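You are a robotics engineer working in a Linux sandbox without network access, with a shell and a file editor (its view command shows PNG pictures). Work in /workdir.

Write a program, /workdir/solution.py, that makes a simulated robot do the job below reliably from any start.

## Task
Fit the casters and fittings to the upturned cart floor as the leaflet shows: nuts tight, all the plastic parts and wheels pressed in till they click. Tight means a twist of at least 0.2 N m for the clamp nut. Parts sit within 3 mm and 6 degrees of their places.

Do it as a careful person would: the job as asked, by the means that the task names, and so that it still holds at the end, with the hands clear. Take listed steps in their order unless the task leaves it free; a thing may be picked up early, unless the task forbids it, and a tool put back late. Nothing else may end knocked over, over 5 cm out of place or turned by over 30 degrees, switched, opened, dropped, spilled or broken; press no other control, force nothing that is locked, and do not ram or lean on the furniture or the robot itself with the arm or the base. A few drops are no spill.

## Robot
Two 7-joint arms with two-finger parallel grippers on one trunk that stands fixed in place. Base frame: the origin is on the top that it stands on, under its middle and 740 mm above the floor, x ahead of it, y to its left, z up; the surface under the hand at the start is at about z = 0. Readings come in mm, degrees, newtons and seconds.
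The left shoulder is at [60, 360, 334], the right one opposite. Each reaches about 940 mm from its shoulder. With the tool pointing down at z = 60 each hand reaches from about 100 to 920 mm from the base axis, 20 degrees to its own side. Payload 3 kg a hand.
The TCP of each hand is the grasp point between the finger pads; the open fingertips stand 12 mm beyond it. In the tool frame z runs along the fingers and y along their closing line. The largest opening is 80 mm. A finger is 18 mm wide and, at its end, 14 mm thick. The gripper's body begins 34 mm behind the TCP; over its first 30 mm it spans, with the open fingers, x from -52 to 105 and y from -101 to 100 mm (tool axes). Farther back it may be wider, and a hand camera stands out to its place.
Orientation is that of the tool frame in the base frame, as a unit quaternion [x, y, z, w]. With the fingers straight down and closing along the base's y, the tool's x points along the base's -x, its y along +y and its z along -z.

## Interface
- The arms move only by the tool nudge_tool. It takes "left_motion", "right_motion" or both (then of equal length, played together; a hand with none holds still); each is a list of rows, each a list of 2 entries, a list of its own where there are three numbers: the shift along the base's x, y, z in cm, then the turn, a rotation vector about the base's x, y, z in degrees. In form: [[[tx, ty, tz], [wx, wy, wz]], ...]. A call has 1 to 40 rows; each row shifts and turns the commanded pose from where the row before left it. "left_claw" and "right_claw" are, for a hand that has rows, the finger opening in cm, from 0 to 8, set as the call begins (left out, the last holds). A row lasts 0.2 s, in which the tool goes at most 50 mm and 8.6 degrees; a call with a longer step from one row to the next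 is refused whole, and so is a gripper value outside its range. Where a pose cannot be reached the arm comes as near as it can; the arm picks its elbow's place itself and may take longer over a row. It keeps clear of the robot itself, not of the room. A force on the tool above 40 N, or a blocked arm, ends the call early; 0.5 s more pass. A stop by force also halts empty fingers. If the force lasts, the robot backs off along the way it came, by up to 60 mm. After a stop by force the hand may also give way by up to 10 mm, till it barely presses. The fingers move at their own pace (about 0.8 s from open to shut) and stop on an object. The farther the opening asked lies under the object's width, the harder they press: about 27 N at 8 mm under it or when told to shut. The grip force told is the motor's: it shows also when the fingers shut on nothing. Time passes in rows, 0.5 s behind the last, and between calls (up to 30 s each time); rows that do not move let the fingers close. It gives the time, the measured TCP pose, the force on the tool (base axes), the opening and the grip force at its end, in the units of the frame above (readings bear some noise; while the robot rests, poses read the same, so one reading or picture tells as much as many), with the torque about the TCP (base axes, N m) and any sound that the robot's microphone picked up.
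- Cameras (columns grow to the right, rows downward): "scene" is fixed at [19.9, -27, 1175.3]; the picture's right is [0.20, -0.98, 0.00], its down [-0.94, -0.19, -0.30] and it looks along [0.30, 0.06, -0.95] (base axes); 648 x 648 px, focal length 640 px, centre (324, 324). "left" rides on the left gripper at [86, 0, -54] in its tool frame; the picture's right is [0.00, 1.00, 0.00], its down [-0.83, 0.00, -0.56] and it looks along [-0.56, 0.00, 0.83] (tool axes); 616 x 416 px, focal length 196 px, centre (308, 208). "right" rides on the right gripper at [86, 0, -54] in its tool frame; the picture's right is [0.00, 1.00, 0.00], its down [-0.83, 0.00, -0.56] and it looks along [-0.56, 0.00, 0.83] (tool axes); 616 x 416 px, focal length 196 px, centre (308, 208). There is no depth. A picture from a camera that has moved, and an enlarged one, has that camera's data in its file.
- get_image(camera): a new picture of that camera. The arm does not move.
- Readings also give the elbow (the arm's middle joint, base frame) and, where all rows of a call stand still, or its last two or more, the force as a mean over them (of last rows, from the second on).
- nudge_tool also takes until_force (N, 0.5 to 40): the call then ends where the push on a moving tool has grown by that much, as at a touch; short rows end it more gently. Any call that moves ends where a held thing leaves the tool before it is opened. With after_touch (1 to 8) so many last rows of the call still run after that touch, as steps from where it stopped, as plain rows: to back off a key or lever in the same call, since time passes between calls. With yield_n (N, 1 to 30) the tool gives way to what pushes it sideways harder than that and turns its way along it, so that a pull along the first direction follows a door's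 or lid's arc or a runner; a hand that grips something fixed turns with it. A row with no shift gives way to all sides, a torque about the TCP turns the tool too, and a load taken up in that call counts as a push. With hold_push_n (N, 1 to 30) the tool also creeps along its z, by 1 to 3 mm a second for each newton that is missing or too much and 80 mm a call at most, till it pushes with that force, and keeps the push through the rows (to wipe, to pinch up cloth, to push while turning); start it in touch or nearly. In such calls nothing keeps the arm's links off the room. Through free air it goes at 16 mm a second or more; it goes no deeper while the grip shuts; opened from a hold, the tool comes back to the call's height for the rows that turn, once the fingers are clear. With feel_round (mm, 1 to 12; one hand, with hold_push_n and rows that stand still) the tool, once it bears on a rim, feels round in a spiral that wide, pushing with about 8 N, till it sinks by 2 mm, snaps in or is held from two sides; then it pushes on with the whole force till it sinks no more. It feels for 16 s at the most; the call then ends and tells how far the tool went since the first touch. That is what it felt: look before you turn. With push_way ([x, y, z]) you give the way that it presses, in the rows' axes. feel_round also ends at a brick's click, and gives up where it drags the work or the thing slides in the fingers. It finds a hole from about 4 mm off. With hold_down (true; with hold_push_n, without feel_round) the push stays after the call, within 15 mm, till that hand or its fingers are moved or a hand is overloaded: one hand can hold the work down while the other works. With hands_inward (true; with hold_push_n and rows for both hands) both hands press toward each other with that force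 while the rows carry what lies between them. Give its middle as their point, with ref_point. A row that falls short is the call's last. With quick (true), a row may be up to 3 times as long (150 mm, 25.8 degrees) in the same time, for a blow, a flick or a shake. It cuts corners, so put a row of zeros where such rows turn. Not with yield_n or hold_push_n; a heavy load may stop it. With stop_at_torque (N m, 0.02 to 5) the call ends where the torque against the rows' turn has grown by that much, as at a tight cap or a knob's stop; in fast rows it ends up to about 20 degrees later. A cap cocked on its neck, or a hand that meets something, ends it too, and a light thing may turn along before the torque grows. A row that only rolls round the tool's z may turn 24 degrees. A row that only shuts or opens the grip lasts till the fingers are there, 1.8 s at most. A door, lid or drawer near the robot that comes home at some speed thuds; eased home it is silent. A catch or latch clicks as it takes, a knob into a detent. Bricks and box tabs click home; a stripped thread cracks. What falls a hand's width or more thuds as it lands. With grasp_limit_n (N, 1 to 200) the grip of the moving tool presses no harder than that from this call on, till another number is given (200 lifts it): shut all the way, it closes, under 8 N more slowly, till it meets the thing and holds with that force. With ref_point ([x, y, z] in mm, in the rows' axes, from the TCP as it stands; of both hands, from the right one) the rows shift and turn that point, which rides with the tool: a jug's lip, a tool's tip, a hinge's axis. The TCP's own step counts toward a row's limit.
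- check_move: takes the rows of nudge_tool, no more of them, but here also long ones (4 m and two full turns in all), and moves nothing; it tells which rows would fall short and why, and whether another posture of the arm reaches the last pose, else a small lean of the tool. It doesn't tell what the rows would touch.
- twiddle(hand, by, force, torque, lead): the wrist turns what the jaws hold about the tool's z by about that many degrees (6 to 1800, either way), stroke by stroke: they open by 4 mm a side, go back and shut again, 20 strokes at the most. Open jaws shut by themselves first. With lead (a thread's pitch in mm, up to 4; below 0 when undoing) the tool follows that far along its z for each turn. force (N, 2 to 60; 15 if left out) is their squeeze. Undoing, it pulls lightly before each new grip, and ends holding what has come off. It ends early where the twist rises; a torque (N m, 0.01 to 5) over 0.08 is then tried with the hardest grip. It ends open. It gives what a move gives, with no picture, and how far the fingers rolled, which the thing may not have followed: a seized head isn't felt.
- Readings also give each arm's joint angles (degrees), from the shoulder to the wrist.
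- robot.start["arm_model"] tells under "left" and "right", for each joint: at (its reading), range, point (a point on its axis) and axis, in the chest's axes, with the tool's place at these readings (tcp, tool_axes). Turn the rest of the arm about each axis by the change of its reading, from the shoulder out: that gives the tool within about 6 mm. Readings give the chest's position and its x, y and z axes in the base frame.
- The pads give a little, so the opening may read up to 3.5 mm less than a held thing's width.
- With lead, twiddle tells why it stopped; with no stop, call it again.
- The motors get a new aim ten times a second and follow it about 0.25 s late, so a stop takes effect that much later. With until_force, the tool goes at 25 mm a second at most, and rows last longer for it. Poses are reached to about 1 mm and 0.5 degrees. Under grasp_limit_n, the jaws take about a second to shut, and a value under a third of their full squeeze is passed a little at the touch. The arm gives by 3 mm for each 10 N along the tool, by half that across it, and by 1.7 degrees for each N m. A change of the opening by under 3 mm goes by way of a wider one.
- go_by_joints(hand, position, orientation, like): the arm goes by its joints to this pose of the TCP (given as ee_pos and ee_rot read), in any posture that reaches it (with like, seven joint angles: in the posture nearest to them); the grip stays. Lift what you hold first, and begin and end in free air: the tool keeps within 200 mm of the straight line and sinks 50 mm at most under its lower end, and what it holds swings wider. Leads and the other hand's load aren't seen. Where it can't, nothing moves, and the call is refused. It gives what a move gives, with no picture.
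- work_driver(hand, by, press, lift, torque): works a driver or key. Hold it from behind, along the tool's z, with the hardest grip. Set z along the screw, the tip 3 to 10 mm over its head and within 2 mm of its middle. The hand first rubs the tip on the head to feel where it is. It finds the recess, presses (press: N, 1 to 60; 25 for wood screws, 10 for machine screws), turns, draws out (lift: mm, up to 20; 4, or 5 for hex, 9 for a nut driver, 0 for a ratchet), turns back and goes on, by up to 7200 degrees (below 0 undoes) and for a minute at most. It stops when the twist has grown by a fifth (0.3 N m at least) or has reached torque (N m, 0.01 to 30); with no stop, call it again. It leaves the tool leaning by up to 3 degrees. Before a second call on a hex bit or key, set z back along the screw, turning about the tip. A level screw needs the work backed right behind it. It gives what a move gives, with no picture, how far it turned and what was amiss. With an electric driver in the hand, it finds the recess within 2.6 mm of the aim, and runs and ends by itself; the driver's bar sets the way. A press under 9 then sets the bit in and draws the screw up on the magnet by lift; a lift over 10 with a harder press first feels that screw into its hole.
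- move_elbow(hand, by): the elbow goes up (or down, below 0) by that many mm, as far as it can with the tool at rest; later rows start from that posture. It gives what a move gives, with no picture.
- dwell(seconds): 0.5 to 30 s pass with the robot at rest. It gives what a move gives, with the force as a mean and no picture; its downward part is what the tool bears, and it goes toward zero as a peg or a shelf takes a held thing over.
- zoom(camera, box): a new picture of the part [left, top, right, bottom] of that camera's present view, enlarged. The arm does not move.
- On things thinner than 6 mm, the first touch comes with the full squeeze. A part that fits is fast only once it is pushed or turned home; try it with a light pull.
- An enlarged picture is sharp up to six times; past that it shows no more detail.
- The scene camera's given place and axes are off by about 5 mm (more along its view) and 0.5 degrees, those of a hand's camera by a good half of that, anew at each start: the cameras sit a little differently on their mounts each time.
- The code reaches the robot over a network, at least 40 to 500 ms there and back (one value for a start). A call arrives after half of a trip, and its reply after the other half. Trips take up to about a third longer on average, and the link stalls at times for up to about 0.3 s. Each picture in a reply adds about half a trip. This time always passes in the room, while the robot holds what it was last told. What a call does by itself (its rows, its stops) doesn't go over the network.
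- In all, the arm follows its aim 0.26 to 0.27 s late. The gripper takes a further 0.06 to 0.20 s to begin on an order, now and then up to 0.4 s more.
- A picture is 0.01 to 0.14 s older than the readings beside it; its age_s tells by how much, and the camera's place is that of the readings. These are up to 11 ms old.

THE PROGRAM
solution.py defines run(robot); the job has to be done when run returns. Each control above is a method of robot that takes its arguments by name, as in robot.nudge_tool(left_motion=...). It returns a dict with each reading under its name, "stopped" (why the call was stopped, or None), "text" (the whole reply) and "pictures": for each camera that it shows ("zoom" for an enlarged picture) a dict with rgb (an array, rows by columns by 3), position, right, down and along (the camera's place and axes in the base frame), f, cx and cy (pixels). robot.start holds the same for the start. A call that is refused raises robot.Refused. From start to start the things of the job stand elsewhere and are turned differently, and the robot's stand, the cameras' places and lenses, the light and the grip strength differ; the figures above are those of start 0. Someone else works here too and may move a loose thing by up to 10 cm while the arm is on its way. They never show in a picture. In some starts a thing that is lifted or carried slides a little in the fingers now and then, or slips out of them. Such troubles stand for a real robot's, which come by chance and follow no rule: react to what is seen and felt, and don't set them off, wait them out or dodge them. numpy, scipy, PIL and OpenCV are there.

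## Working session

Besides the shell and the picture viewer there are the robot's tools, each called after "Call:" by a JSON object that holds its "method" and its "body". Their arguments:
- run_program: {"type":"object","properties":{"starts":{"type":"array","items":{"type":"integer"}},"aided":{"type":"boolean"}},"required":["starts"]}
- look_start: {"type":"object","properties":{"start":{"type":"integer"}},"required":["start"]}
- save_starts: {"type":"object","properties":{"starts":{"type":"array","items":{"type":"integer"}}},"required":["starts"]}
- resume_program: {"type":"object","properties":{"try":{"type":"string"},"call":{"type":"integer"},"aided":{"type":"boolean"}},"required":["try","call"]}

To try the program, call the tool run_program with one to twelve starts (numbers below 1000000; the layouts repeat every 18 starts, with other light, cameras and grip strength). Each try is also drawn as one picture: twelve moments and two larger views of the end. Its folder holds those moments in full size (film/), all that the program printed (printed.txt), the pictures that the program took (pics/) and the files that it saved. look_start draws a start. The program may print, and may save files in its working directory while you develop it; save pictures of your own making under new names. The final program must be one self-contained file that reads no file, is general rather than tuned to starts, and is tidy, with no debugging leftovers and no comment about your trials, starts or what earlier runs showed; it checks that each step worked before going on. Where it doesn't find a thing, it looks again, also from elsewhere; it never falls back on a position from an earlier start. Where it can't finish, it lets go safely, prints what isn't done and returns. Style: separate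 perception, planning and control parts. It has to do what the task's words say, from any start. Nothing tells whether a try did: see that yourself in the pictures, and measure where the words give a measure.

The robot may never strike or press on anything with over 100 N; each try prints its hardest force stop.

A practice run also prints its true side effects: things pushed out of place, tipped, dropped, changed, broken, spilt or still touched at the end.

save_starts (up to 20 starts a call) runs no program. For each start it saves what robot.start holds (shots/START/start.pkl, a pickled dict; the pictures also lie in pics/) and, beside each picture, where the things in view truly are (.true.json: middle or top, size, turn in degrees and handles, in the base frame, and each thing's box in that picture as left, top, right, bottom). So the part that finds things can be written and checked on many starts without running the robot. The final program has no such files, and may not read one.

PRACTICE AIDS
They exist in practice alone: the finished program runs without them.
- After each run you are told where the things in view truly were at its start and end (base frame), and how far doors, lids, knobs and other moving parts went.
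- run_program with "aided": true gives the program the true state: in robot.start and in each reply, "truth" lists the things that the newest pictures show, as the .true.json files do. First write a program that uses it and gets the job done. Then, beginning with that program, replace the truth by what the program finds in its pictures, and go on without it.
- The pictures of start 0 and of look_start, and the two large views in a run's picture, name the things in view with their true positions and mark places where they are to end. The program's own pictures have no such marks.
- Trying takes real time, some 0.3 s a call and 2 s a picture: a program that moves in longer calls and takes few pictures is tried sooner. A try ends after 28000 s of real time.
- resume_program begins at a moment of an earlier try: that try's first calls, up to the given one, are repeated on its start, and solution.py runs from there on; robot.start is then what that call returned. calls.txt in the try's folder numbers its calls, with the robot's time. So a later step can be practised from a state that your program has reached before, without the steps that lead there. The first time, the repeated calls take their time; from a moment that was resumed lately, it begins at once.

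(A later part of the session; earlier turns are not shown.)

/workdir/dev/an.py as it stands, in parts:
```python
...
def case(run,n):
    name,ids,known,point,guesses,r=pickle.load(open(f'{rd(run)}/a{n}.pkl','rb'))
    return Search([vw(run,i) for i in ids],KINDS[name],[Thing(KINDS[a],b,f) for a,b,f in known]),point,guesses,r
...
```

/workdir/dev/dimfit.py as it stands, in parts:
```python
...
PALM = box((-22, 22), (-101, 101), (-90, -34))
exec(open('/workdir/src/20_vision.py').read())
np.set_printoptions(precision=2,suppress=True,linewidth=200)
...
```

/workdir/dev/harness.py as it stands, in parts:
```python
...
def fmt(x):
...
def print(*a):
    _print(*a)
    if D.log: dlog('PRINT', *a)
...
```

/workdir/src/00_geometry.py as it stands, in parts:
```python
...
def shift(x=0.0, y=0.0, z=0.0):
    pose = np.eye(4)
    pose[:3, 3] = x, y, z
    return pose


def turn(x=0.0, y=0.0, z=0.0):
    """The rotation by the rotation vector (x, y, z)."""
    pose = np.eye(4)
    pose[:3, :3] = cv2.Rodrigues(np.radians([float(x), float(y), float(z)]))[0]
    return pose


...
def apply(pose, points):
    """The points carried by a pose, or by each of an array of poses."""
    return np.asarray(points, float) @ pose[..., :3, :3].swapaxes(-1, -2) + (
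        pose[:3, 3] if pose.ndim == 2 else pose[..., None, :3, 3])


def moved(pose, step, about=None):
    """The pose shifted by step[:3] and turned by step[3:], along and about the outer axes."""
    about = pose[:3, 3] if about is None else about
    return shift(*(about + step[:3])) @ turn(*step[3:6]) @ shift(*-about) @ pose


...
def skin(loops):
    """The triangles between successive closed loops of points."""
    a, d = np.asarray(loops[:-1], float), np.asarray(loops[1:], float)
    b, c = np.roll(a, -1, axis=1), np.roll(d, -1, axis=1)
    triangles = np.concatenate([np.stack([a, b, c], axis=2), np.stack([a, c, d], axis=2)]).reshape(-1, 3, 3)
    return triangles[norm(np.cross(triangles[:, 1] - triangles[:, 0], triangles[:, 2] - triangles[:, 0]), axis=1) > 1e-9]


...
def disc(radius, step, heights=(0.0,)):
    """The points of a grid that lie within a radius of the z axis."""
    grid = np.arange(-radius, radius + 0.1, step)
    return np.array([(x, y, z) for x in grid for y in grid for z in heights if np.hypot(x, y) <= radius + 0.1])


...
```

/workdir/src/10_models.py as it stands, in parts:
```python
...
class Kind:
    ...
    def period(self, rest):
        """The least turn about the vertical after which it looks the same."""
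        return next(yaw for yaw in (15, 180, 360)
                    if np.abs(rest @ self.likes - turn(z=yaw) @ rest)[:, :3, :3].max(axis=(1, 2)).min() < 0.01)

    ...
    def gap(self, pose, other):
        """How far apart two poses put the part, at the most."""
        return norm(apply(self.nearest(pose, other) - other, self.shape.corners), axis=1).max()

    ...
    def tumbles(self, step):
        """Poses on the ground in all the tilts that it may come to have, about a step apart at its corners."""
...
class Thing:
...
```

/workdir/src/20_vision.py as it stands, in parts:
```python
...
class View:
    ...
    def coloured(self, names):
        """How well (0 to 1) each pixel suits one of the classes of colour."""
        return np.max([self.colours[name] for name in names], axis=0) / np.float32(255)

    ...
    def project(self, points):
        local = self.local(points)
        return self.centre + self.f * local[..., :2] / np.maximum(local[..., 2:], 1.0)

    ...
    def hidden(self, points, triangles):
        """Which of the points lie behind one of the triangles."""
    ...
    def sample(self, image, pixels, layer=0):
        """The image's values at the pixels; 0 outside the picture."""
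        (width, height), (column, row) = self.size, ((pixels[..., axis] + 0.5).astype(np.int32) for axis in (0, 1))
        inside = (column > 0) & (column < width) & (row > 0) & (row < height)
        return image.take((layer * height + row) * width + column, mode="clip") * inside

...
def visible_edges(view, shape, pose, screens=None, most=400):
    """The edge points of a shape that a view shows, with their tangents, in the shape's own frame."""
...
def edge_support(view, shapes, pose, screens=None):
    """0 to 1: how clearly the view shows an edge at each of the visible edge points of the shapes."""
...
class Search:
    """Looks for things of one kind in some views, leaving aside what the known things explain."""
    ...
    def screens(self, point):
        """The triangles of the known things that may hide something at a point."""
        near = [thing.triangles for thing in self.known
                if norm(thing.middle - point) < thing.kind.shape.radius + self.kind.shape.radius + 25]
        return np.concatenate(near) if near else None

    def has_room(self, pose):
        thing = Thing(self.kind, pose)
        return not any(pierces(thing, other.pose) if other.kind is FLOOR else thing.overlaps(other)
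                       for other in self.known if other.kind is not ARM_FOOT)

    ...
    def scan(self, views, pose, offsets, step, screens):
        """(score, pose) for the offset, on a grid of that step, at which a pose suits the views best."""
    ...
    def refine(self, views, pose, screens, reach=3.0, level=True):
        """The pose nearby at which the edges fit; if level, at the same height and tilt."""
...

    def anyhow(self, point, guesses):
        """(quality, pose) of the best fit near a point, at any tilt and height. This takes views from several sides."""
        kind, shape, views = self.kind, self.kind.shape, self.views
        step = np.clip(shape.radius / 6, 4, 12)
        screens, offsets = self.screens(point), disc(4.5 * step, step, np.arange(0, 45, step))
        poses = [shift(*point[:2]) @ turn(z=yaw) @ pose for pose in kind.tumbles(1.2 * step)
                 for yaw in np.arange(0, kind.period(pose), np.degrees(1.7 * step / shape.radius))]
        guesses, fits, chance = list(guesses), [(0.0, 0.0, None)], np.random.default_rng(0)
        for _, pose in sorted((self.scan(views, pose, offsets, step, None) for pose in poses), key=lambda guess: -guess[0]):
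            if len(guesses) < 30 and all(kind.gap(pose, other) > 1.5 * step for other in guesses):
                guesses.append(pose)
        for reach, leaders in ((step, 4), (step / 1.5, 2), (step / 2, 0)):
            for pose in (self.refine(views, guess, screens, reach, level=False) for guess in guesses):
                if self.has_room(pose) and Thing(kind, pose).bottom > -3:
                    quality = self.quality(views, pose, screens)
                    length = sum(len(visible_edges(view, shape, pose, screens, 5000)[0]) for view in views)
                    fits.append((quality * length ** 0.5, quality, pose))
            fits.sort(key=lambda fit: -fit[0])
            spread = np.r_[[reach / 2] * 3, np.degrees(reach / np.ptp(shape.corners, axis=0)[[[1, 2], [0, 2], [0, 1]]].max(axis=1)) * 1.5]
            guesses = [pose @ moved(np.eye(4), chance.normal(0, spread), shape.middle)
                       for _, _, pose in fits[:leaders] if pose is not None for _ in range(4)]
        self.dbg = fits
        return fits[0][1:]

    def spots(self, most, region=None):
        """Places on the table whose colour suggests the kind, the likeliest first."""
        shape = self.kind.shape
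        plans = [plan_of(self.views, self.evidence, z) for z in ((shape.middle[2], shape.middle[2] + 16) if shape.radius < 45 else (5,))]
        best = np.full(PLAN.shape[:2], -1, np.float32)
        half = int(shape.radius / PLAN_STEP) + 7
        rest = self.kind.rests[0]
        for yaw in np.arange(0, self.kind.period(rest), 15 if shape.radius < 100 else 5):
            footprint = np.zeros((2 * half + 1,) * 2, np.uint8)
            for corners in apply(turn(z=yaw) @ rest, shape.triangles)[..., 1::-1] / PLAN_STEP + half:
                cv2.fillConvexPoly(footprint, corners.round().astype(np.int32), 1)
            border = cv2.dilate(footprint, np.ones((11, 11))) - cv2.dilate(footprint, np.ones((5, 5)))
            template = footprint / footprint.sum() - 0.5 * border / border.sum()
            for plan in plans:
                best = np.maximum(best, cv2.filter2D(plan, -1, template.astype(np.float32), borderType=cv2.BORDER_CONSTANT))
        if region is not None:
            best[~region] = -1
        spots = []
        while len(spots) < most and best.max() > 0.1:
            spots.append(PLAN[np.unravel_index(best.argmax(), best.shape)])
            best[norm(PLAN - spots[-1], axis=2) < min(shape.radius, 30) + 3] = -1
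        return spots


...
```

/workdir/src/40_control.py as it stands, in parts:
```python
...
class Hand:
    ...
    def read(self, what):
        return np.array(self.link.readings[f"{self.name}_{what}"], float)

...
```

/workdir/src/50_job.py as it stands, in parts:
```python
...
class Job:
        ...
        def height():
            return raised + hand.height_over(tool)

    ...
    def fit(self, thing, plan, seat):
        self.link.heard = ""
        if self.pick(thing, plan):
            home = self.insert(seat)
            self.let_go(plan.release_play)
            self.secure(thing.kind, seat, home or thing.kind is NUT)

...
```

```bash
cd /workdir && tail -n +291 src/50_job.py; cat dev/harness.py; cat build.py; cat dev/e_drop.py
```

```text
    def lift(self):
        """Lifts the held part. One that is wedged comes out under a light pull that is kept up."""
        hand, start = self.hand, self.hand.pose
        if hand.play(hand.rows_to([shift(z=z) @ start for z in (1, 2, 3, 4, 30)]), until_force=9):
            for _ in range(25):
                self.check_hold()
                hand.play([STILL] * 40, hold_push_n=10, push_way=[0, 0, 1])
                if hand.height_over(start) > 25:
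                    break
            else:
                raise Trouble(f"the {self.load.thing.kind.name} is stuck")
        self.check_hold()

    def check_hold(self):
        if not self.hand.holds(None if self.load.plan.anyhow else self.load.plan.width):
            raise Trouble(f"the {self.load.thing.kind.name} is not in the fingers")

    def bring(self, height):
        """Brings the held part to a height over its target, however it now sits in the fingers; gives the tool's pose there."""
        hand, load = self.hand, self.load
        kind, target = load.thing.kind, load.plan.target
        self.travel(hand, shift(z=height + 10) @ target @ inv(load.in_hand))
        hand.play([STILL])
        self.check_hold()
        view = hand.close_up(apply(hand.pose @ load.in_hand, kind.shape.middle), kind.shape.radius * 1.1 + 8)
        quality, in_hand = find_in_hand(view, kind, load.in_hand)
        if quality < SURE:
            raise Trouble(f"it is unclear how the {kind.name} sits in the fingers")
        load.in_hand = kind.nearest(in_hand, load.in_hand)
        tool = target @ inv(load.in_hand)
        if not self.planner.fits(self.things, tool, load.plan.width):
            raise Trouble(f"the {kind.name} has slid too far in the fingers")
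        hand.settle(shift(z=height) @ tool, load.in_hand[:3, 3], 0.5)
        return tool

    def let_go(self, play):
        self.astray, self.load = apply(self.hand.pose @ self.load.in_hand, self.load.thing.kind.shape.middle), None
        self.hand.grip(self.hand.opening + 2 * play)
        self.hand.move(shift(z=45) @ self.hand.pose, speed=15, until_force=12)

    def set_aside(self, thing, plan):
        if not self.pick(thing, plan):
            return
        if plan.anyhow:
            self.unload([plan.target @ plan.grip])
            self.look_anew(self.astray)
        else:
            tool = self.bring(6)
            self.hand.lower(shift(z=-1) @ tool, 2, speed=1)
            self.let_go(plan.release_play)
            self.things.append(Thing(thing.kind, plan.target))

    def insert(self, seat):
        """Feels the held part into its seat, as far as the fingers can go with it; tells whether it is home."""
        hand, load, kind = self.hand, self.load, self.load.thing.kind
        fitting, raised = FITTINGS[kind], load.plan.target[2, 3] - seat[2, 3]
        load.plan.target = load.plan.target @ fitting.slant

        def height():
            return raised + hand.height_over(tool)

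        def caught():
            return self.link.clicked or height() < fitting.caught

        for _ in range(4):
            tool = self.bring(fitting.depth - raised + 3)
            hand.lower(shift(z=0 if raised else -2) @ tool, 6 if fitting.clicks else 3, speed=2)
            if not caught() and height() > fitting.depth - 3:
                hand.push_down(4, 1.6, yield_n=1)
            if not caught() and kind is FORK and height() < fitting.depth - 2:
                hand.rub(seat[:3, 0], 2.5)
            elif not caught():
                hand.push_down(5, 0.4, feel_round=3)
            if caught() and kind is FORK:
                tool = shift(z=-height()) @ hand.pose @ load.in_hand @ inv(fitting.slant) @ inv(load.in_hand)
                hand.lower(shift(z=-1) @ tool, 5, speed=1)
            if caught() and fitting.clicks and not raised and not self.link.clicked:
                hand.lower(shift(z=-10) @ hand.pose, 22, speed=1)
            self.check_hold()
            if caught():
                return abs(height()) < 2.5 and self.link.clicked == fitting.clicks
            hand.move(shift(z=fitting.depth - raised + 13) @ tool, speed=15, until_force=12)
        raise Trouble(f"the {kind.name} doesn't go into its seat")

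    def press(self, kind, seat):
        """Feels with the fingertips for a part in its seat, and presses it home."""
        fitting, corners = FITTINGS[kind], apply(seat, kind.shape.corners)
        top = corners[:, 2].max()
        yaws = heading(self.floor[:, 0]) + np.arange(90, 450, 180 if kind in (RAIL, FORK) else 15)
        pose = self.reach_for(np.r_[corners[corners[:, 2] > top - 1, :2].mean(axis=0), top + FINGER_TIP], yaws,
                              fitting.opening, fitting.depth + 3)
        hand, home = self.hand, fitting.caught if kind is NUT else 2
        hand.lower(shift(z=-5) @ pose, 3, speed=2)
        for force in (12, 22, 30) if fitting.clicks else (10,):
            height = hand.height_over(pose)
            if -3 < height < fitting.caught + 1 and (height > home or fitting.clicks and not self.link.clicked):
                hand.lower(shift(z=-12) @ pose, force, speed=1)
        height = hand.height_over(pose)
        hand.move(shift(z=45) @ pose, speed=15)
        if not -3 < height < home:
            raise Trouble(f"the {kind.name} is not home in its seat")

    def tighten(self, seat):
        """Screws down the nut that sits on a stud, and measures the twist that it takes."""
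        point, twist = seat[:3, 3] + NUT_GRIP * UP, 0.0
        self.reach_for(point, range(0, 360, 15), 39, 0)
        hand = self.hand
        for number in range(8):
            if self.link.call("twiddle", hand=hand.name, by=720, force=25, lead=NUT_PITCH, torque=NUT_TWIST)["stopped"] or number > 2:
                hand.settle(tool_pose(point, hand.yaw))
                twist = max(twist, hand.twist(NUT_TWIST))
                hand.grip(39)
            if twist >= NUT_TWIST or twist >= LEAST_TWIST and number > 4:
                break
            hand.settle(tool_pose(point, hand.yaw))
        hand.move(shift(z=45) @ hand.pose, speed=15, until_force=12)
        if twist < LEAST_TWIST:
            raise Trouble("the clamp nut doesn't get tight")

    def secure(self, kind, seat, home):
        """Finishes the fitting of a part that was let go in its seat."""
        if not home:
            self.press(kind, seat)
        if kind is NUT:
            self.tighten(seat)
        self.things.append(Thing(kind, seat, fitted=True))

    def fit(self, thing, plan, seat):
        self.link.heard = ""
        if self.pick(thing, plan):
            home = self.insert(seat)
            self.let_go(plan.release_play)
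            self.secure(thing.kind, seat, home or thing.kind is NUT)

    # ---------------------------------------------------------------- putting things right

    def unload(self, places=()):
        """Leaves what the hand may still hold in a free place on the table. What doesn't come away stays where it is."""
        hand, load, play = self.hand, self.load, 4
        if hand.holds() and not hand.play(hand.rows_to([shift(z=25) @ hand.pose], 5), until_force=12):
            thing = Thing(load.thing.kind, hand.pose @ load.in_hand)
            for tool in [*places, *self.planner.put_down(hand.name, thing, self.things, hand.pose, load.plan.width), load.source]:
                with contextlib.suppress(Trouble):
                    if hand.holds():
                        self.travel(hand, shift(z=30) @ tool)
                        play = 4 if tool is load.source else 10
                    break
            if hand.holds():
                hand.lower(shift(z=-hand.pose[2, 3]) @ hand.pose, 2, speed=2)
        self.let_go(play)

    def free_hands(self):
        if self.load:
            self.unload()
        for hand in self.hands.values():
            if hand.pose[2, 3] < 110:
                hand.play(hand.rows_to([shift(z=110 - hand.pose[2, 3]) @ hand.pose], 15), until_force=15)

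    def recover(self, kind, seat):
        """Frees the hands, and finds out anew how things lie. A part that has got into its seat is finished there."""
        self.free_hands()
        place, self.astray = self.astray, None
        at_seat = place is not None and self.missing(kind) and norm((place - apply(seat, kind.shape.middle))[:2]) < 30
        if place is not None:
            self.look_anew(place)
        if at_seat and self.missing(kind) and self.examine(thing := Thing(kind, seat)):
            self.things.append(thing)
        seated = [thing for thing in self.loose([kind]) if is_entering(thing, seat)]
        if at_seat and (seated or self.missing(kind)):
            self.things, self.link.heard = [thing for thing in self.things if thing not in seated], ""
            with contextlib.suppress(Trouble):
                return self.secure(kind, seat, False)
            self.free_hands()
            self.look_anew(place)
        if any(self.missing(each) for each in PARTS):
            views = self.sweep()
            self.forget_moved(views)
            self.survey(views)

    # ---------------------------------------------------------------- the steps

    def in_the_way(self):
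        """The loose parts that lie askew, on the floor or in its hole."""
        return [thing for thing in self.loose() if thing.askew or norm((thing.middle - self.floor[:3, 3])[:2]) < HOLE_RADIUS
                or thing.middle[2] > FLOOR_TOP + 3 and over_plate(self.floor, thing.middle)]

    def advance(self, kind, seat):
        """Makes the next move toward a part of the kind in the seat."""
        planner, heights = self.planner, FITTINGS[kind].let_go
        goal = Goal(np.array([shift(z=height) @ seat @ like for like in kind.likes for height in heights]),
                    np.tile(0.8 * np.subtract(heights, heights[0]), len(kind.likes)), 56, True)
        first, self.astray = self.in_the_way(), None
        for thing in first:
            usable = thing.kind is kind and not thing.askew and planner.transfer(thing, self.others(thing), goal, limit=42)
            plan = not usable and planner.move_aside(thing, self.others(thing), favoured=self.active)
            if plan:
                return self.set_aside(thing, plan)
        direct = {thing: planner.transfer(thing, self.others(thing), goal, self.active) for thing in self.loose([kind])}
        for thing in sorted(direct, key=lambda thing: (thing not in first, direct[thing].cost if direct[thing] else np.inf)):
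            plan, final = planner.next_move(thing, self.others(thing), goal, self.active)
            if plan:
                return self.fit(thing, plan, seat) if final else self.set_aside(thing, plan)
        for thing in direct:
            for other in planner.blockers(thing, self.others(thing), goal):
                plan = planner.move_aside(other, self.others(other), thing.middle, self.active)
                if plan:
                    return self.set_aside(other, plan)
            self.astray = thing.middle
        raise Trouble(f"no {kind.name} can be taken")

    def fill(self, kind, seat):
        """Works on a seat until a part is fitted in it."""
        before, troubled = self.fitted(kind), False
        for _ in range(MOVES_A_SEAT):
            try:
                (self.recover if troubled else self.advance)(kind, seat)
                troubled = False
            except Trouble as trouble:
                print(f"Trying again: {trouble}.")
                troubled = True
            if self.fitted(kind) > before:
                return
        raise Trouble(f"a {kind.name} can't be fitted")

    def work(self):
        if self.floor is None:
            self.survey(self.get_bearings(), untouched=True)
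        for kind, seats in SEATS.items():
            for seat in seats[self.fitted(kind):]:
                self.fill(kind, self.floor @ seat)

    def finish(self):
        """Takes the hands clear of the work, and tells what is left to do."""
        with contextlib.suppress(Trouble):
            self.free_hands()
            if self.active:
                self.travel(self.hand, PARKED[self.active], opening=80)
        left = [f"{kind.count - self.fitted(kind)} x {kind.name}" for kind in SEATS if self.fitted(kind) < kind.count]
        print(f"Not fitted: {', '.join(left)}." if left else "All parts are fitted.")


def run(robot):
    job = Job(robot)
    try:
        job.work()
    except Trouble as trouble:
        print(f"Giving up: {trouble}.")
    finally:
        job.finish()

# ---- development harness ----
import pickle, time, traceback, os, re, glob
np.set_printoptions(precision=2, suppress=True, linewidth=250)
KINDS = {k.name: k for k in PARTS + (FLOOR, BATTENS, STUDS_AND_LABEL, LEAFLET, CARTON, BLOCK, STRIPS, ARM_FOOT, POST_FOOT)}
class D: n = 0; t0 = time.time(); log = None; views = 0; t = 0
def dlog(*a):
    D.log.write(f"[{D.n} t{D.t:.0f} r{time.time()-D.t0:.0f}] " + ' '.join(str(x) for x in a) + '\n'); D.log.flush()
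def yp(T): return f"({T[0,3]:.1f},{T[1,3]:.1f},{T[2,3]:.1f} y{(heading(T[:3,1])+90)%360-180:.1f} p{np.degrees(np.arctan2(T[2,0],-T[2,2])):.1f})"
def fmt(x):
    if isinstance(x, Thing): return f"{x.kind.name}@{x.middle.round(1)}L{x.kind.lie(x.pose)}"
    if isinstance(x, Transfer): return f"<{x.hand} c{x.cost:.0f} w{x.width} p{x.play},{x.release_play} o{len(x.way_out)} to{yp(x.target@x.grip)}>"
    if isinstance(x, np.ndarray) and x.shape == (4, 4): return yp(x)
    if isinstance(x, (Kind, Hand)): return x.name
    if isinstance(x, (float, np.floating)): return f"{x:.2f}"
    if isinstance(x, (tuple, list)) and len(x) < 7: return '[' + ','.join(fmt(y) for y in x) + ']'
    if isinstance(x, (int, str, bool, np.bool_, type(None))) or isinstance(x, np.ndarray) and x.size < 8: return str(x)
    return '.'
def trace(owner, name, before=False):
    f = getattr(owner, name) if owner else globals()[name]
    def g(*a, **k):
        args = ','.join(fmt(x) for x in a[1 if owner else 0:])
        if before: dlog('>', name, args)
        try: r = f(*a, **k)
        except Trouble as e:
            dlog('!', name, 'TROUBLE', e); raise
        if not before: dlog('=', name, args, '->', fmt(r))
        return r
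    if owner: setattr(owner, name, g)
    else: globals()[name] = g
class Proxy:
    def __init__(s, robot): s.r = robot; s.start = robot.start; s.Refused = robot.Refused
    def __getattr__(s, name):
        def call(**k):
            D.n += 1
            try: r = getattr(s.r, name)(**k)
            except s.Refused as e:
                dlog('REFUSED', name, e); raise
            D.t = r.get('time_s', D.t)
            o = {a: b for a, b in k.items() if not a.endswith('motion') and a not in ('position', 'orientation', 'like', 'push_way', 'box')}
            h = k.get('hand') or ('left' if 'left_motion' in k else 'right')
            if 'left_ee_pos' in r:
                T = frame(Rotation.from_quat(r[h+'_ee_rot']).as_matrix().T, r[h+'_ee_pos'])
                rows = k.get(h+'_motion', []); tot = np.sum([x[0] for x in rows], axis=0)*10 if rows else ''
                extra = [l for l in r['text'].split('\n') if l.strip() and not re.match(r'\s*(stops so far|left_|right_|chest |time_s|heard|(left|right) joints allow)', l) and l != r['stopped']]
                dlog('  ', name[:5], h[0], len(rows), tot, o or '', yp(T), 'F', r[h+'_contact_force'], 'M', r[h+'_moment'], 'w', r[h+'_gripper_width'], ('TOUCH' + r['stopped'][14:18] if 'as much as was asked' in r['stopped'] else r['stopped']) if r['stopped'] else '', ' | '.join(extra)[:400],
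                     {a: b for a, b in r.items() if not a.startswith(('stops so far', 'left', 'right', 'chest', 'time_s', 'text', 'truth', 'pictures', 'stopped'))} or '')
            elif name == 'check_move':
                if 'every row is in reach' not in r['text']: dlog('   check', h, r['text'][:300].replace('\n', ' '))
            return r
        return call
_init = View.__init__
def _view(s, picture, mount, opening):
    _init(s, picture, mount, opening); s.id = D.n
    if D.log: pickle.dump((picture, mount.error, mount.table_colour, opening), open(f'v{D.n}.pkl', 'wb')); dlog('   view', D.n)
View.__init__ = _view
def checkpoint(job):
    pickle.dump(dict(things=[(t.kind.name, t.pose, t.fitted) for t in job.things], floor=job.floor, active=job.active, region=np.packbits(job.planner.region),
                     mounts={n: (h.mount.error, h.mount.table_colour) for n, h in job.hands.items()}, n=D.n, start={k: v for k, v in job.link.robot.start.items() if k != 'pictures'},
                     lens={n: dict(h.lens, rgb=np.zeros(h.lens['rgb'].shape[:2]+(0,))) for n, h in job.hands.items()}, readings=job.link.readings), open(f'cp{D.n}.pkl', 'wb'))
def restore(robot, path):
    c = pickle.load(open(path, 'rb')); robot.start = dict(c['start'], pictures=c['lens']); job = Job(robot); D.n = c['n']
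    job.things = [Thing(KINDS[a], b, f) for a, b, f in c['things']]; job.floor = c['floor']; job.active = c['active']; job.link.readings = c['readings']
    if job.missing(STUDS_AND_LABEL): job.things.append(Thing(STUDS_AND_LABEL, job.floor))
    job.planner.set_table(np.unpackbits(c['region'])[:PLAN.shape[0]*PLAN.shape[1]].reshape(PLAN.shape[:2]) > 0)
    for n, (e, tc) in c['mounts'].items(): job.hands[n].mount.set(e); job.hands[n].mount.table_colour = tc
    return job
_advance = Job.advance
def _adv(s, kind, seat):
    checkpoint(s); dlog('CP', kind.name, seat[:3, 3])
    if STOP and kind.name in STOP: raise SystemExit
    return _advance(s, kind, seat)
Job.advance = _adv
_fih = find_in_hand
def find_in_hand(view, kind, expected):
    r = _fih(view, kind, expected); d = step_between(expected, r[1]); d[:3] = apply(r[1], kind.shape.middle) - apply(expected, kind.shape.middle)
    pickle.dump((kind.name, expected, r[1]), open(f'h{view.id}.pkl', 'wb')); dlog('= in_hand', kind.name, f'q{r[0]:.2f}', d); return r
_near = Search.near
def _nr(s, point, radius, rests=None):
    r = _near(s, point, radius, rests)
    if len(s.views) == 1: dlog('= near', s.kind.name, f'q{r[0]:.2f}', r[1] is not None and fmt(Thing(s.kind, r[1])), 'was', np.round(point, 1))
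    return r
Search.near = _nr
_any = Search.anyhow
def _an(s, point, guesses):
    t = time.process_time(); r = _any(s, point, guesses)
    if D.log: pickle.dump((s.kind.name, [v.id for v in s.views], [(k.kind.name, k.pose, k.fitted) for k in s.known], point, guesses, r), open(f'a{D.n}.pkl', 'wb'))
    dlog('= anyhow', s.kind.name, f'q{r[0]:.2f}', r[1] is not None and (fmt(Thing(s.kind, r[1])), r[1][2, :3]), 'was', np.round(point, 1), f'cpu {time.process_time()-t:.0f}'); return r
Search.anyhow = _an
for n in ('fit', 'set_aside', 'press', 'ease', 'take_stock', 'look_at', 'insert', 'recover', 'survey', 'tighten', 'unload', 'look_anew', 'examine'):
    if hasattr(Job, n): trace(Job, n, True)
trace(None, 'calibrate'); _fp = find_parts
def find_parts(views, known, kind, count, region):
    r = _fp(views, known, kind, count, region)
    if count: dlog('= find_parts', kind.name, count, fmt(r))
    return r
_print = print
def print(*a):
    _print(*a)
    if D.log: dlog('PRINT', *a)
if QUICK:
    _full = Job.tighten
    def _tight(s, seat):
        if not s.fitted(NUT) and not RESUME: return _full(s, seat)
        s.reach_for(seat[:3, 3] + NUT_GRIP * UP, range(0, 360, 15), 39, 0)
        s.link.call("twiddle", hand=s.hand.name, by=120, force=25, lead=1.0, torque=0.3)
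        s.hand.move(shift(z=45) @ s.hand.pose, speed=15, until_force=12)
    Job.tighten = _tight
def run(robot):
    D.log = open('log.txt', 'w'); robot = Proxy(robot); cv2.setNumThreads(1)
    job = restore(robot, RESUME) if RESUME else Job(robot)
    try: (globals().get('experiment') or Job.work)(job); job.finish()
    except SystemExit: pass
    except Exception as e: print('EXC', repr(e)); dlog(traceback.format_exc())
    dlog('mounts', [h.mount.error for h in job.hands.values()])
    print('fitted', sum(t.fitted for t in job.things), 'calls', D.n, f'sim {D.t:.0f} real {time.time()-D.t0:.0f} cpu {time.process_time():.0f} rss', __import__('resource').getrusage(0).ru_maxrss//1024)
import sys,glob
s=''.join(open(f).read() for f in sorted(glob.glob('/workdir/src/*.py')))
a=dict(x.split('=',1) for x in sys.argv[1:] if '=' in x)
if 'final' not in sys.argv:
    cp=a.get('cp'); cp=cp and glob.glob(f"/workdir/runs/{cp.split(':')[0]}*/cp{cp.split(':')[1]}.pkl")[0]
    s+=f"\nQUICK={'quick' in sys.argv}\nRESUME={cp!r}\nSTOP={a.get('stop','').replace('_',' ').split(',') if 'stop' in a else None!r}\n"+open('/workdir/dev/harness.py').read()+(open(a['x']).read() if 'x' in a else '')
compile(s,'solution.py','exec'); open('/workdir/solution.py','w').write(s)

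# forced drops: once per seat, with a chance
import zlib
CH = dict(rng=None, armed=None, done=set()); DROP_P = 0.5
_fit0 = Job.fit
def _fit(s, thing, plan, seat):
    if CH['rng'] is None: CH['rng'] = np.random.default_rng(zlib.crc32(s.floor.tobytes()) + D.n)
    key = (thing.kind.name, s.fitted(thing.kind)); CH['job'] = s; CH['key'] = key
    CH['armed'] = None
    if key not in CH['done'] and (not DROP_KINDS or thing.kind.name in DROP_KINDS):
        u = CH['rng'].random()
        if CH['rng'].random() < DROP_P: CH['armed'] = 'travel' if u < 0.45 else 'hover' if u < 0.85 else 'settled'
        else: CH['done'].add(key)
    try: return _fit0(s, thing, plan, seat)
    finally: CH['armed'] = None
Job.fit = _fit
DROP_KINDS = ()
def _drop(hand):
    dlog('DROP', CH['armed'], CH['key'], yp(hand.pose)); CH['armed'] = None; CH['done'].add(CH['key'])
    hand.play([STILL], hand.opening + 7); hand.play([STILL] * 3); hand.play([STILL], 0)
    raise Trouble('forced drop')
_move0 = Hand.move
def _move(s, *poses, **k):
    if CH['armed'] == 'travel' and CH['job'].load and len(poses) > 2:
        P = traced([s.pose, *poses], 8, 4); d = norm(P[:, :2, 3] - P[-1, :2, 3], axis=1)
        i = max(1, int(np.argmax(d < CH['rng'].uniform(8, 110)))); _move0(s, *thinned(P[:i + 1])); _drop(s)
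    return _move0(s, *poses, **k)
Hand.move = _move
_cu0 = Hand.close_up
def _cu(s, *a):
    if CH['armed'] in ('hover', 'travel') and CH['job'].load: _drop(s)
    return _cu0(s, *a)
Hand.close_up = _cu
_lo0 = Hand.lower
def _lo(s, *a, **k):
    if CH['armed'] == 'settled' and CH['job'].load: _drop(s)
    return _lo0(s, *a, **k)
Hand.lower = _lo
```

```bash
cd /workdir && cat dev/an.py dev/cpl.py; ls runs/*/a[0-9]*.pkl; cat S K L
```

```text
# an.py RUN N [redo] : show an anyhow case
from cpl import *
cv2.setNumThreads(1)
def case(run,n):
    name,ids,known,point,guesses,r=pickle.load(open(f'{rd(run)}/a{n}.pkl','rb'))
    return Search([vw(run,i) for i in ids],KINDS[name],[Thing(KINDS[a],b,f) for a,b,f in known]),point,guesses,r
if __name__=='__main__':
    ims=[]
    for x in sys.argv[1:]:
        if ':' not in x: continue
        run,n=x.split(':'); S,point,guesses,r=case(run,n)
        if 'redo' in sys.argv:
            r=S.anyhow(point,guesses)
            for m,q,p in S.dbg[:5]: print(f'   {m:.1f} {q:.2f}',fmt(Thing(S.kind,p)),p[2,:3])
        ims+=[draw(v,[(S.kind.shape,r[1])] if r[1] is not None else [])[:,(0 if S.kind is RAIL else 100):(None if S.kind is RAIL else -100)] for v in S.views]
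    show(ims,3 if len(ims)<7 else 6)
# load the dev build offline with a checkpoint:  from cpl import *; job=cp('014_start2',107)
import subprocess,glob,pickle,types,sys
_s=''.join(open(f).read() for f in sorted(glob.glob('/workdir/src/*.py')))+"\nQUICK=False\nRESUME=None\nSTOP=None\n"+open('/workdir/dev/harness.py').read()
exec(compile(_s,'sol','exec'),globals())
def dlog(*a): print(*a)
def rd(run): return glob.glob(f'/workdir/runs/{run}*')[0]
def cp(run,n): return restore(types.SimpleNamespace(), f'{rd(run)}/cp{n}.pkl')
def vw(run,n,mount=None):
    p,e,tc,o=pickle.load(open(f'{rd(run)}/v{n}.pkl','rb')); m=mount or Mount()
    if not mount: m.set(e); m.table_colour=tc
    return View(p,m,o)
def draw(view,items,scale=1):
    im=cv2.resize(view.rgb,None,fx=scale,fy=scale,interpolation=cv2.INTER_CUBIC)
    for (shape,pose),c in zip(items,itertools.cycle([(255,0,0),(0,200,0),(0,0,255),(255,0,255)])):
        for x,y in (view.project(apply(pose,visible_edges(view,shape,pose)[0]))+.5)*scale-.5: cv2.circle(im,(int(round(x)),int(round(y))),0 if scale==1 else 1,c,-1)
    return im
def show(ims,cols=2,name='a'):
    h=max(i.shape[0] for i in ims); w=max(i.shape[1] for i in ims); rows=-(-len(ims)//cols); out=np.zeros((rows*h,cols*w,3),np.uint8)
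    for k,i in enumerate(ims): out[k//cols*h:k//cols*h+i.shape[0],k%cols*w:k%cols*w+i.shape[1]]=i
    cv2.imwrite(f'/workdir/view/{name}.png',out[...,::-1])
runs/035_start2/a352.pkl
runs/035_start2/a516.pkl
runs/036_start10/a303.pkl
runs/036_start12/a1098.pkl
runs/036_start12/a126.pkl
runs/036_start12/a381.pkl
runs/036_start12/a646.pkl
runs/036_start12/a805.pkl
runs/036_start12/a872.pkl
runs/036_start12/a991.pkl
runs/036_start13/a1105.pkl
runs/036_start13/a283.pkl
runs/036_start13/a446.pkl
runs/036_start13/a517.pkl
runs/036_start13/a696.pkl
runs/036_start13/a842.pkl
runs/036_start17/a248.pkl
runs/036_start17/a529.pkl
runs/036_start17/a584.pkl
runs/036_start4/a127.pkl
runs/036_start4/a344.pkl
runs/036_start4/a419.pkl
runs/036_start4/a527.pkl
runs/036_start7/a182.pkl
runs/036_start7/a221.pkl
runs/036_start7/a509.pkl
runs/036_start7/a558.pkl
runs/036_start7/a96.pkl
#!/bin/bash
# story of a run: only the decisions
/workdir/L "$@" | grep -E "DROP|TROUBLE|anyhow|find_parts|> (set_aside|press|survey)|EXC|Error|40 N|REFUSED|left the tool" | grep -v -E "! (insert|press|look_at|tighten|unload|examine)|TROUBLE forced" | sed -E 's/(axle|caster|door|pivot|clamp) //g; s/array//; s/,\([-0-9., ]* y[-0-9.]* p[-0-9.]*\)$//; s/ to\(.*//; s/\.[0-9]([] ])/\1/g'
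#!/bin/bash
# short log: drops plain moves
/workdir/L "$@" | grep -v -E '\] [lr] [0-9]+ \[[^]]*\] (\{claw: [0-9.]*\} |\{uf: (4|12)\} )?\([^)]*\) F \[[^]]*\] M \[[^]]*\] w [0-9.]+ $'
#!/bin/bash
# L run from to
awk -v a=${2:-0} -v b=${3:-999999} '{n=substr($1,2)+0; if ($1 ~ /^\[/ && n>=a && n<=b) print}' $(ls -d /workdir/runs/$1* | head -1)/log.txt | grep -v '   view' | sed -E "s/ r[0-9]+\]/]/; s/ +/ /g; s/'//g; s/(left|right)_claw/claw/; s/until_force/uf/; s/nudge //" | cut -c1-${W:-190}
```

```bash
cd /workdir && grep -h "= anyhow" runs/03[3-6]*/log.txt | cut -c1-200 | head -80; ls runs | tail -20
```

```text
[352 t678 r464] = anyhow caster fork q0.44 ('caster fork@[457.   29.9  49.2]L0', array([ 0.06, -0.28,  0.96])) was [460.8  30.2  53.8] cpu 50
[516 t1028 r770] = anyhow caster fork q0.02 ('caster fork@[ 436.8 -244.2   22.6]L2', array([ 0.85,  0.35, -0.4 ])) was [ 411.3 -261.6   52.8] cpu 38
[303 t620 r606] = anyhow pivot bush q0.67 ('pivot bush@[314.9 203.7  26.6]L2', array([0.24, 0.97, 0.05])) was [308.8 215.7  18.9] cpu 9
[126 t232 r332] = anyhow door catch q0.69 ('door catch@[306.1 -67.5  24.7]L0', array([ 0.04, -0.61,  0.79])) was [298.9 -68.5  25.2] cpu 14
[381 t706 r823] = anyhow door catch q0.77 ('door catch@[ 309.3 -196.7   29.4]L4', array([-0., -0., -1.])) was [ 309.9 -197.1   29.4] cpu 16
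[646 t1168 r1196] = anyhow pivot bush q0.77 ('pivot bush@[ 325.7 -231.3   25.8]L2', array([ 0.23,  0.97, -0.01])) was [ 326.  -231.4   26. ] cpu 8
[805 t1424 r1422] = anyhow axle rail q0.54 ('axle rail@[461.3 138.9   6.5]L0', array([-0.01, -0.04, -1.  ])) was [461.3 147.4   6.9] cpu 12
[872 t1716 r1619] = anyhow axle rail q0.56 ('axle rail@[462.  146.9   6.8]L0', array([-0.  , -0.01, -1.  ])) was [464.5 147.9   6.9] cpu 12
[991 t1918 r1770] = anyhow axle rail q0.64 ('axle rail@[ 351.4 -119.9   36.7]L0', array([-0.05, -0.37,  0.93])) was [ 343.7 -129.2    6.9] cpu 15
[1098 t2113 r1939] = anyhow caster fork q0.08 ('caster fork@[503.3  -3.9  47.1]L0', array([-0.01, -0.23,  0.97])) was [502.6 -18.2  38.9] cpu 24
[283 t522 r571] = anyhow pivot bush q0.45 ('pivot bush@[327.5  27.9  25.7]L2', array([0.31, 0.95, 0.03])) was [327.7  27.8  26. ] cpu 9
[446 t811 r833] = anyhow axle rail q0.72 ('axle rail@[352.  100.3  43.2]L0', array([0.01, 0.02, 1.  ])) was [354.5  90.2  23.9] cpu 17
[517 t957 r975] = anyhow caster fork q0.59 ('caster fork@[457.8 277.2  19.6]L0', array([-0.01,  0.  ,  1.  ])) was [457.6 277.5  19.9] cpu 27
[696 t1282 r1229] = anyhow clamp nut q0.74 ('clamp nut@[497.5 106.5  29.3]L3', array([ 0.  , -0.01, -1.  ])) was [497.  105.9  27.8] cpu 10
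[842 t1772 r1586] = anyhow clamp nut q0.78 ('clamp nut@[501.8  41.2  39. ]L0', array([-0.,  0.,  1.])) was [496.   43.   27.8] cpu 11
[1105 t2266 r1954] = anyhow wheel q0.20 ('wheel@[351.5 -13.4  50.4]L0', array([ 0.04,  1.  , -0.01])) was [351.8 -13.7  50.5] cpu 11
[248 t514 r571] = anyhow door catch q0.67 ('door catch@[ 307.4 -139.9   25.3]L0', array([-0.01,  0.38,  0.93])) was [ 308.8 -140.3   29.4] cpu 15
[529 t1071 r1010] = anyhow axle rail q0.76 ('axle rail@[ 351.5 -103.1   23.5]L0', array([-0.  , -0.01,  1.  ])) was [ 353.3 -103.4   23.9] cpu 12
[584 t1186 r1097] = anyhow caster fork q0.03 ('caster fork@[501.1 -18.2  38.9]L0', array([ 0., -0.,  1.])) was [501.7 -17.8  38.9] cpu 22
[127 t216 r309] = anyhow ring q0.79 ('ring@[ 427.5 -103.3   23.8]L0', array([-0.  ,  0.01,  1.  ])) was [ 425.2 -104.3   31. ] cpu 12
[344 t553 r596] = anyhow axle rail q0.61 ('axle rail@[ 501.2 -105.9   40.2]L0', array([0.05, 0.02, 1.  ])) was [ 510.4 -120.4   23.9] cpu 13
[419 t686 r720] = anyhow axle rail q0.68 ('axle rail@[368.9 -45.3  43. ]L0', array([-0.08,  0.21,  0.98])) was [373.  -42.5  23.9] cpu 14
[527 t871 r899] = anyhow caster fork q0.03 ('caster fork@[502.  -18.3  38.3]L0', array([ 0., -0.,  1.])) was [502.1 -17.6  38.9] cpu 26
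[96 t166 r263] = anyhow ring q0.77 ('ring@[440.1  17.8  30.9]L0', array([0., 0., 1.])) was [440.6  17.9  31. ] cpu 11
[182 t307 r403] = anyhow door catch q0.57 ('door catch@[307.7 130.9  27.7]L0', array([ 0.01, -0.04,  1.  ])) was [307.2 131.5  29.4] cpu 15
[221 t380 r480] = anyhow door catch q0.82 ('door catch@[303.4 136.9  25.9]L2', array([ 0.05, -0.76,  0.64])) was [300.1 137.2  25.2] cpu 16
[509 t826 r875] = anyhow axle rail q0.78 ('axle rail@[351.6  95.7  23. ]L0', array([-0.  ,  0.02,  1.  ])) was [352.8  95.3  23.9] cpu 14
[558 t917 r978] = anyhow caster fork q0.09 ('caster fork@[497.7 204.1  39.7]L4', array([ 0.38,  0.79, -0.49])) was [502.3 182.   38.9] cpu 27
023_start5
023_start9
024_start3
025_start3
026_start3
027_start3
028_start3
029_start3
030_start3
031_start3
032_start3
033_start3
034_start3
035_start2
036_start10
036_start12
036_start13
036_start17
036_start4
036_start7
```

```bash
cd /workdir/dev && export OMP_NUM_THREADS=1 OPENBLAS_NUM_THREADS=1 && cat > t23.py <<'E'
from an import *
def parts(S,pose):
    shape=S.kind.shape; screens=S.screens(apply(pose,shape.middle)); E=[];C=[]
    for view in S.views:
        E.append(edge_support(view,[shape,*S.kind.details],pose,screens))
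        pts=apply(pose,shape.skin[::1+len(shape.skin)//300]); px=view.project(pts)
        ok=view.sample(~view.hand_mask,px)>0
        if screens is not None: ok&=~view.hidden(pts,screens)
        C.append(view.sample(view.coloured(S.kind.colours+S.kind.trim),px[ok]))
    E=np.concatenate(E);C=np.concatenate(C)
    return E.mean(),C.mean(),len(E)
for f in sorted(glob.glob('/workdir/runs/*/a[0-9]*.pkl')):
    run=f.split('/')[-2]; n=f.split('/a')[-1][:-4]
    S,point,guesses,r=case(run,n)
    e,c,l=parts(S,r[1]); s=f'{run}:{n} {S.kind.name:12} q{r[0]:.2f} e{e:.2f} c{c:.2f} n{l}'
    if len(guesses)>1:
        e,c,l=parts(S,S.refine(S.views,guesses[1],S.screens(point),2,level=False)); s+=f'   seat e{e:.2f} c{c:.2f} n{l}'
    print(s)
E
python t23.py
```

```text
035_start2:352 caster fork  q0.44 e0.75 c0.70 n686   seat e0.34 c0.73 n562
035_start2:516 caster fork  q0.02 e0.31 c0.24 n514   seat e0.00 cnan n3
036_start10:303 pivot bush   q0.67 e0.75 c0.77 n514   seat e0.16 c0.24 n406
036_start12:1098 caster fork  q0.08 e0.75 c0.70 n630   seat e0.30 c0.74 n570
036_start12:126 door catch   q0.69 e0.70 c0.90 n363   seat e0.29 c0.68 n340
036_start12:381 door catch   q0.77 e0.77 c0.90 n592   seat e0.07 c0.02 n315
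036_start12:646 pivot bush   q0.77 e0.83 c0.82 n490   seat e0.12 c0.23 n406
036_start12:805 axle rail    q0.54 e0.42 c0.52 n917   seat e0.31 c0.04 n561
036_start12:872 axle rail    q0.56 e0.45 c0.53 n926   seat e0.30 c0.06 n589
036_start12:991 axle rail    q0.64 e0.86 c0.81 n1136   seat e0.34 c0.46 n947
036_start13:1105 wheel        q0.20 e0.72 c0.93 n398   seat e0.71 c0.94 n400
036_start13:283 pivot bush   q0.45 e0.86 c0.84 n524   seat e0.13 c0.00 n374
036_start13:446 axle rail    q0.72 e0.81 c0.79 n1191   seat e0.49 c0.70 n927
036_start13:517 caster fork  q0.59 e0.69 c0.80 n692   seat e0.20 c0.75 n505
036_start13:696 clamp nut    q0.74 e0.74 c0.87 n512   seat e0.24 c0.00 n422
036_start13:842 clamp nut    q0.78 e0.81 c0.81 n427   seat e0.30 c0.67 n424
036_start17:248 door catch   q0.67 e0.68 c0.91 n325   seat e0.82 c0.86 n317
036_start17:529 axle rail    q0.76 e0.81 c0.77 n903   seat e0.81 c0.78 n907
036_start17:584 caster fork  q0.03 e0.74 c0.72 n569   seat e0.74 c0.72 n569
036_start4:127 ring         q0.79 e0.81 c0.96 n485   seat e0.81 c0.96 n487
036_start4:344 axle rail    q0.61 e0.69 c0.63 n1051   seat e0.49 c0.58 n910
036_start4:419 axle rail    q0.68 e0.84 c0.86 n1201   seat e0.34 c0.42 n941
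036_start4:527 caster fork  q0.03 e0.69 c0.77 n558   seat e0.69 c0.76 n558
036_start7:182 door catch   q0.57 e0.59 c0.82 n332   seat e0.82 c0.90 n317
036_start7:221 door catch   q0.82 e0.82 c0.99 n396   seat e0.28 c0.55 n330
036_start7:509 axle rail    q0.78 e0.80 c0.79 n896   seat e0.80 c0.81 n902
036_start7:558 caster fork  q0.09 e0.41 c0.36 n511   seat e0.70 c0.56 n502
036_start7:96 ring         q0.77 e0.82 c0.86 n490   seat e0.19 c0.22 n469/workdir/dev/t23.py:11: RuntimeWarning: Mean of empty slice.
  return E.mean(),C.mean(),len(E)
numpy/_core/_methods.py:144: RuntimeWarning: invalid value encountered in divide
  ret = ret.dtype.type(ret / rcount)
```

```bash
cd /workdir && python - <<'E'
import re
p='src/20_vision.py'; s=open(p).read()
old=s[s.index("    def anyhow(self"):s.index("    def spots(self")]
new='''    def likeness(self, pose, screens):
        """(0 to 1, the length of the edges in view) for a thing at a pose, which may lie on things of its own colour."""
        kind, edges, colours, length = self.kind, [], [[0]], 0
        points = apply(pose, kind.shape.skin[::1 + len(kind.shape.skin) // 300])
        for view in self.views:
            edges.append(edge_support(view, [kind.shape], pose, screens))
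            length += len(visible_edges(view, kind.shape, pose, screens, 5000)[0])
            pixels = view.project(points if screens is None else points[~view.hidden(points, screens)])
            colours.append(view.sample(view.coloured(kind.colours + kind.trim), pixels)[view.sample(~view.hand_mask, pixels)])
        return np.concatenate(edges).mean() ** 1.5 * np.concatenate(colours).mean() ** 0.5, length

    def anyhow(self, point, guesses):
        """(quality, pose) of the best fit near a point, at any tilt and height. This takes views from several sides."""
        kind, shape, views = self.kind, self.kind.shape, self.views
        step = np.clip(shape.radius / 6, 4, 12)
        screens, offsets = self.screens(point), disc(4.5 * step, step, np.arange(0, 45, step))
        poses = [shift(*point[:2]) @ turn(z=yaw) @ pose for pose in kind.tumbles(1.2 * step)
                 for yaw in np.arange(0, kind.period(pose), np.degrees(1.7 * step / shape.radius))]
        tries, fits, chance = [(guess, reach) for guess in guesses for reach in (2, step)], [], np.random.default_rng(0)
        for _, pose in sorted((self.scan(views, pose, offsets, step, None) for pose in poses), key=lambda guess: -guess[0]):
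            if len(tries) < 32 and all(kind.gap(pose, other) > 1.5 * step for other, _ in tries):
                tries.append((pose, step))
        for reach, leaders in ((step / 1.5, 4), (step / 2, 2), (0, 0)):
            for pose in (self.refine(views, guess, screens, way, level=False) for guess, way in tries):
                if self.has_room(pose) and Thing(kind, pose).bottom > -3:
                    fits.append((*self.likeness(pose, screens), pose))
            fits.sort(key=lambda fit: -fit[0] * fit[1] ** 0.5)
            spans = np.ptp(shape.corners, axis=0)[[[1, 2], [0, 2], [0, 1]]].max(axis=1)
            spread = reach * np.r_[0.75, 0.75, 0.75, 2.2 * np.degrees(1 / spans)]
            tries = [(pose @ moved(np.eye(4), chance.normal(0, spread), shape.middle), reach)
                     for _, _, pose in fits[:leaders] for _ in range(4)]
        self.dbg = fits
        return fits[0][::2] if fits else (0.0, None)

'''
s=s.replace(old,new); open(p,'w').write(s)
E
cd dev && export OMP_NUM_THREADS=1 OPENBLAS_NUM_THREADS=1 && cat > t24.py <<'E'
from an import *
Search.anyhow=_any
fs=sorted(glob.glob('/workdir/runs/*/a[0-9]*.pkl'))
for f in fs[int(sys.argv[1])::2]:
    run=f.split('/')[-2]; n=f.split('/a')[-1][:-4]
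    S,point,guesses,r=case(run,n); t=time.time()
    q,p=S.anyhow(point,guesses)
    other=next((x for x in S.dbg if S.kind.gap(x[2],p)>6),(0,0))
    print(f'{run}:{n} q{q:.2f} n{S.dbg[0][1]}',fmt(Thing(S.kind,p)),p[2,:3],f'gap {S.kind.gap(p,r[1]):.1f} next q{other[0]:.2f} n{other[1]} {time.time()-t:.0f}s',flush=True)
E
(python t24.py 0 > /tmp/o0 & python t24.py 1 > /tmp/o1; wait); sort /tmp/o0 /tmp/o1
```

```text
Traceback (most recent call last):
  File "/workdir/dev/t24.py", line 2, in <module>
    Search.anyhow=_any
                  ^^^^
NameError: name '_any' is not defined. Did you mean: 'any'?
Traceback (most recent call last):
  File "/workdir/dev/t24.py", line 2, in <module>
    Search.anyhow=_any
                  ^^^^
NameError: name '_any' is not defined. Did you mean: 'any'?
```

```bash
cd /workdir/dev && export OMP_NUM_THREADS=1 OPENBLAS_NUM_THREADS=1 && sed -i 's/^Search.anyhow=_any/import cpl; Search.anyhow=cpl._any/' t24.py && (python t24.py 0 > /tmp/o0 & python t24.py 1 > /tmp/o1; wait); sort /tmp/o0 /tmp/o1
```

```text
Traceback (most recent call last):
  File "/workdir/dev/t24.py", line 9, in <module>
    print(f'{run}:{n} q{q:.2f} n{S.dbg[0][1]}',fmt(Thing(S.kind,p)),p[2,:3],f'gap {S.kind.gap(p,r[1]):.1f} next q{other[0]:.2f} n{other[1]} {time.time()-t:.0f}s',flush=True)
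    ~~~~~^^^^^^^^^^^^^^^^^^^^^^^^^^^^^^^^^^^^^^^^^^^^^^^^^^^^^^^^^^^^^^^^^^^^^^^^^^^^^^^^^^^^^^^^^^^^^^^^^^^^^^^^^^^^^^^^^^^^^^^^^^^^^^^^^^^^^^^^^^^^^^^^^^^^^^^^^^^^^^^^^^^^
TypeError: print() got an unexpected keyword argument 'flush'
Traceback (most recent call last):
  File "/workdir/dev/t24.py", line 9, in <module>
    print(f'{run}:{n} q{q:.2f} n{S.dbg[0][1]}',fmt(Thing(S.kind,p)),p[2,:3],f'gap {S.kind.gap(p,r[1]):.1f} next q{other[0]:.2f} n{other[1]} {time.time()-t:.0f}s',flush=True)
    ~~~~~^^^^^^^^^^^^^^^^^^^^^^^^^^^^^^^^^^^^^^^^^^^^^^^^^^^^^^^^^^^^^^^^^^^^^^^^^^^^^^^^^^^^^^^^^^^^^^^^^^^^^^^^^^^^^^^^^^^^^^^^^^^^^^^^^^^^^^^^^^^^^^^^^^^^^^^^^^^^^^^^^^^^
TypeError: print() got an unexpected keyword argument 'flush'
```

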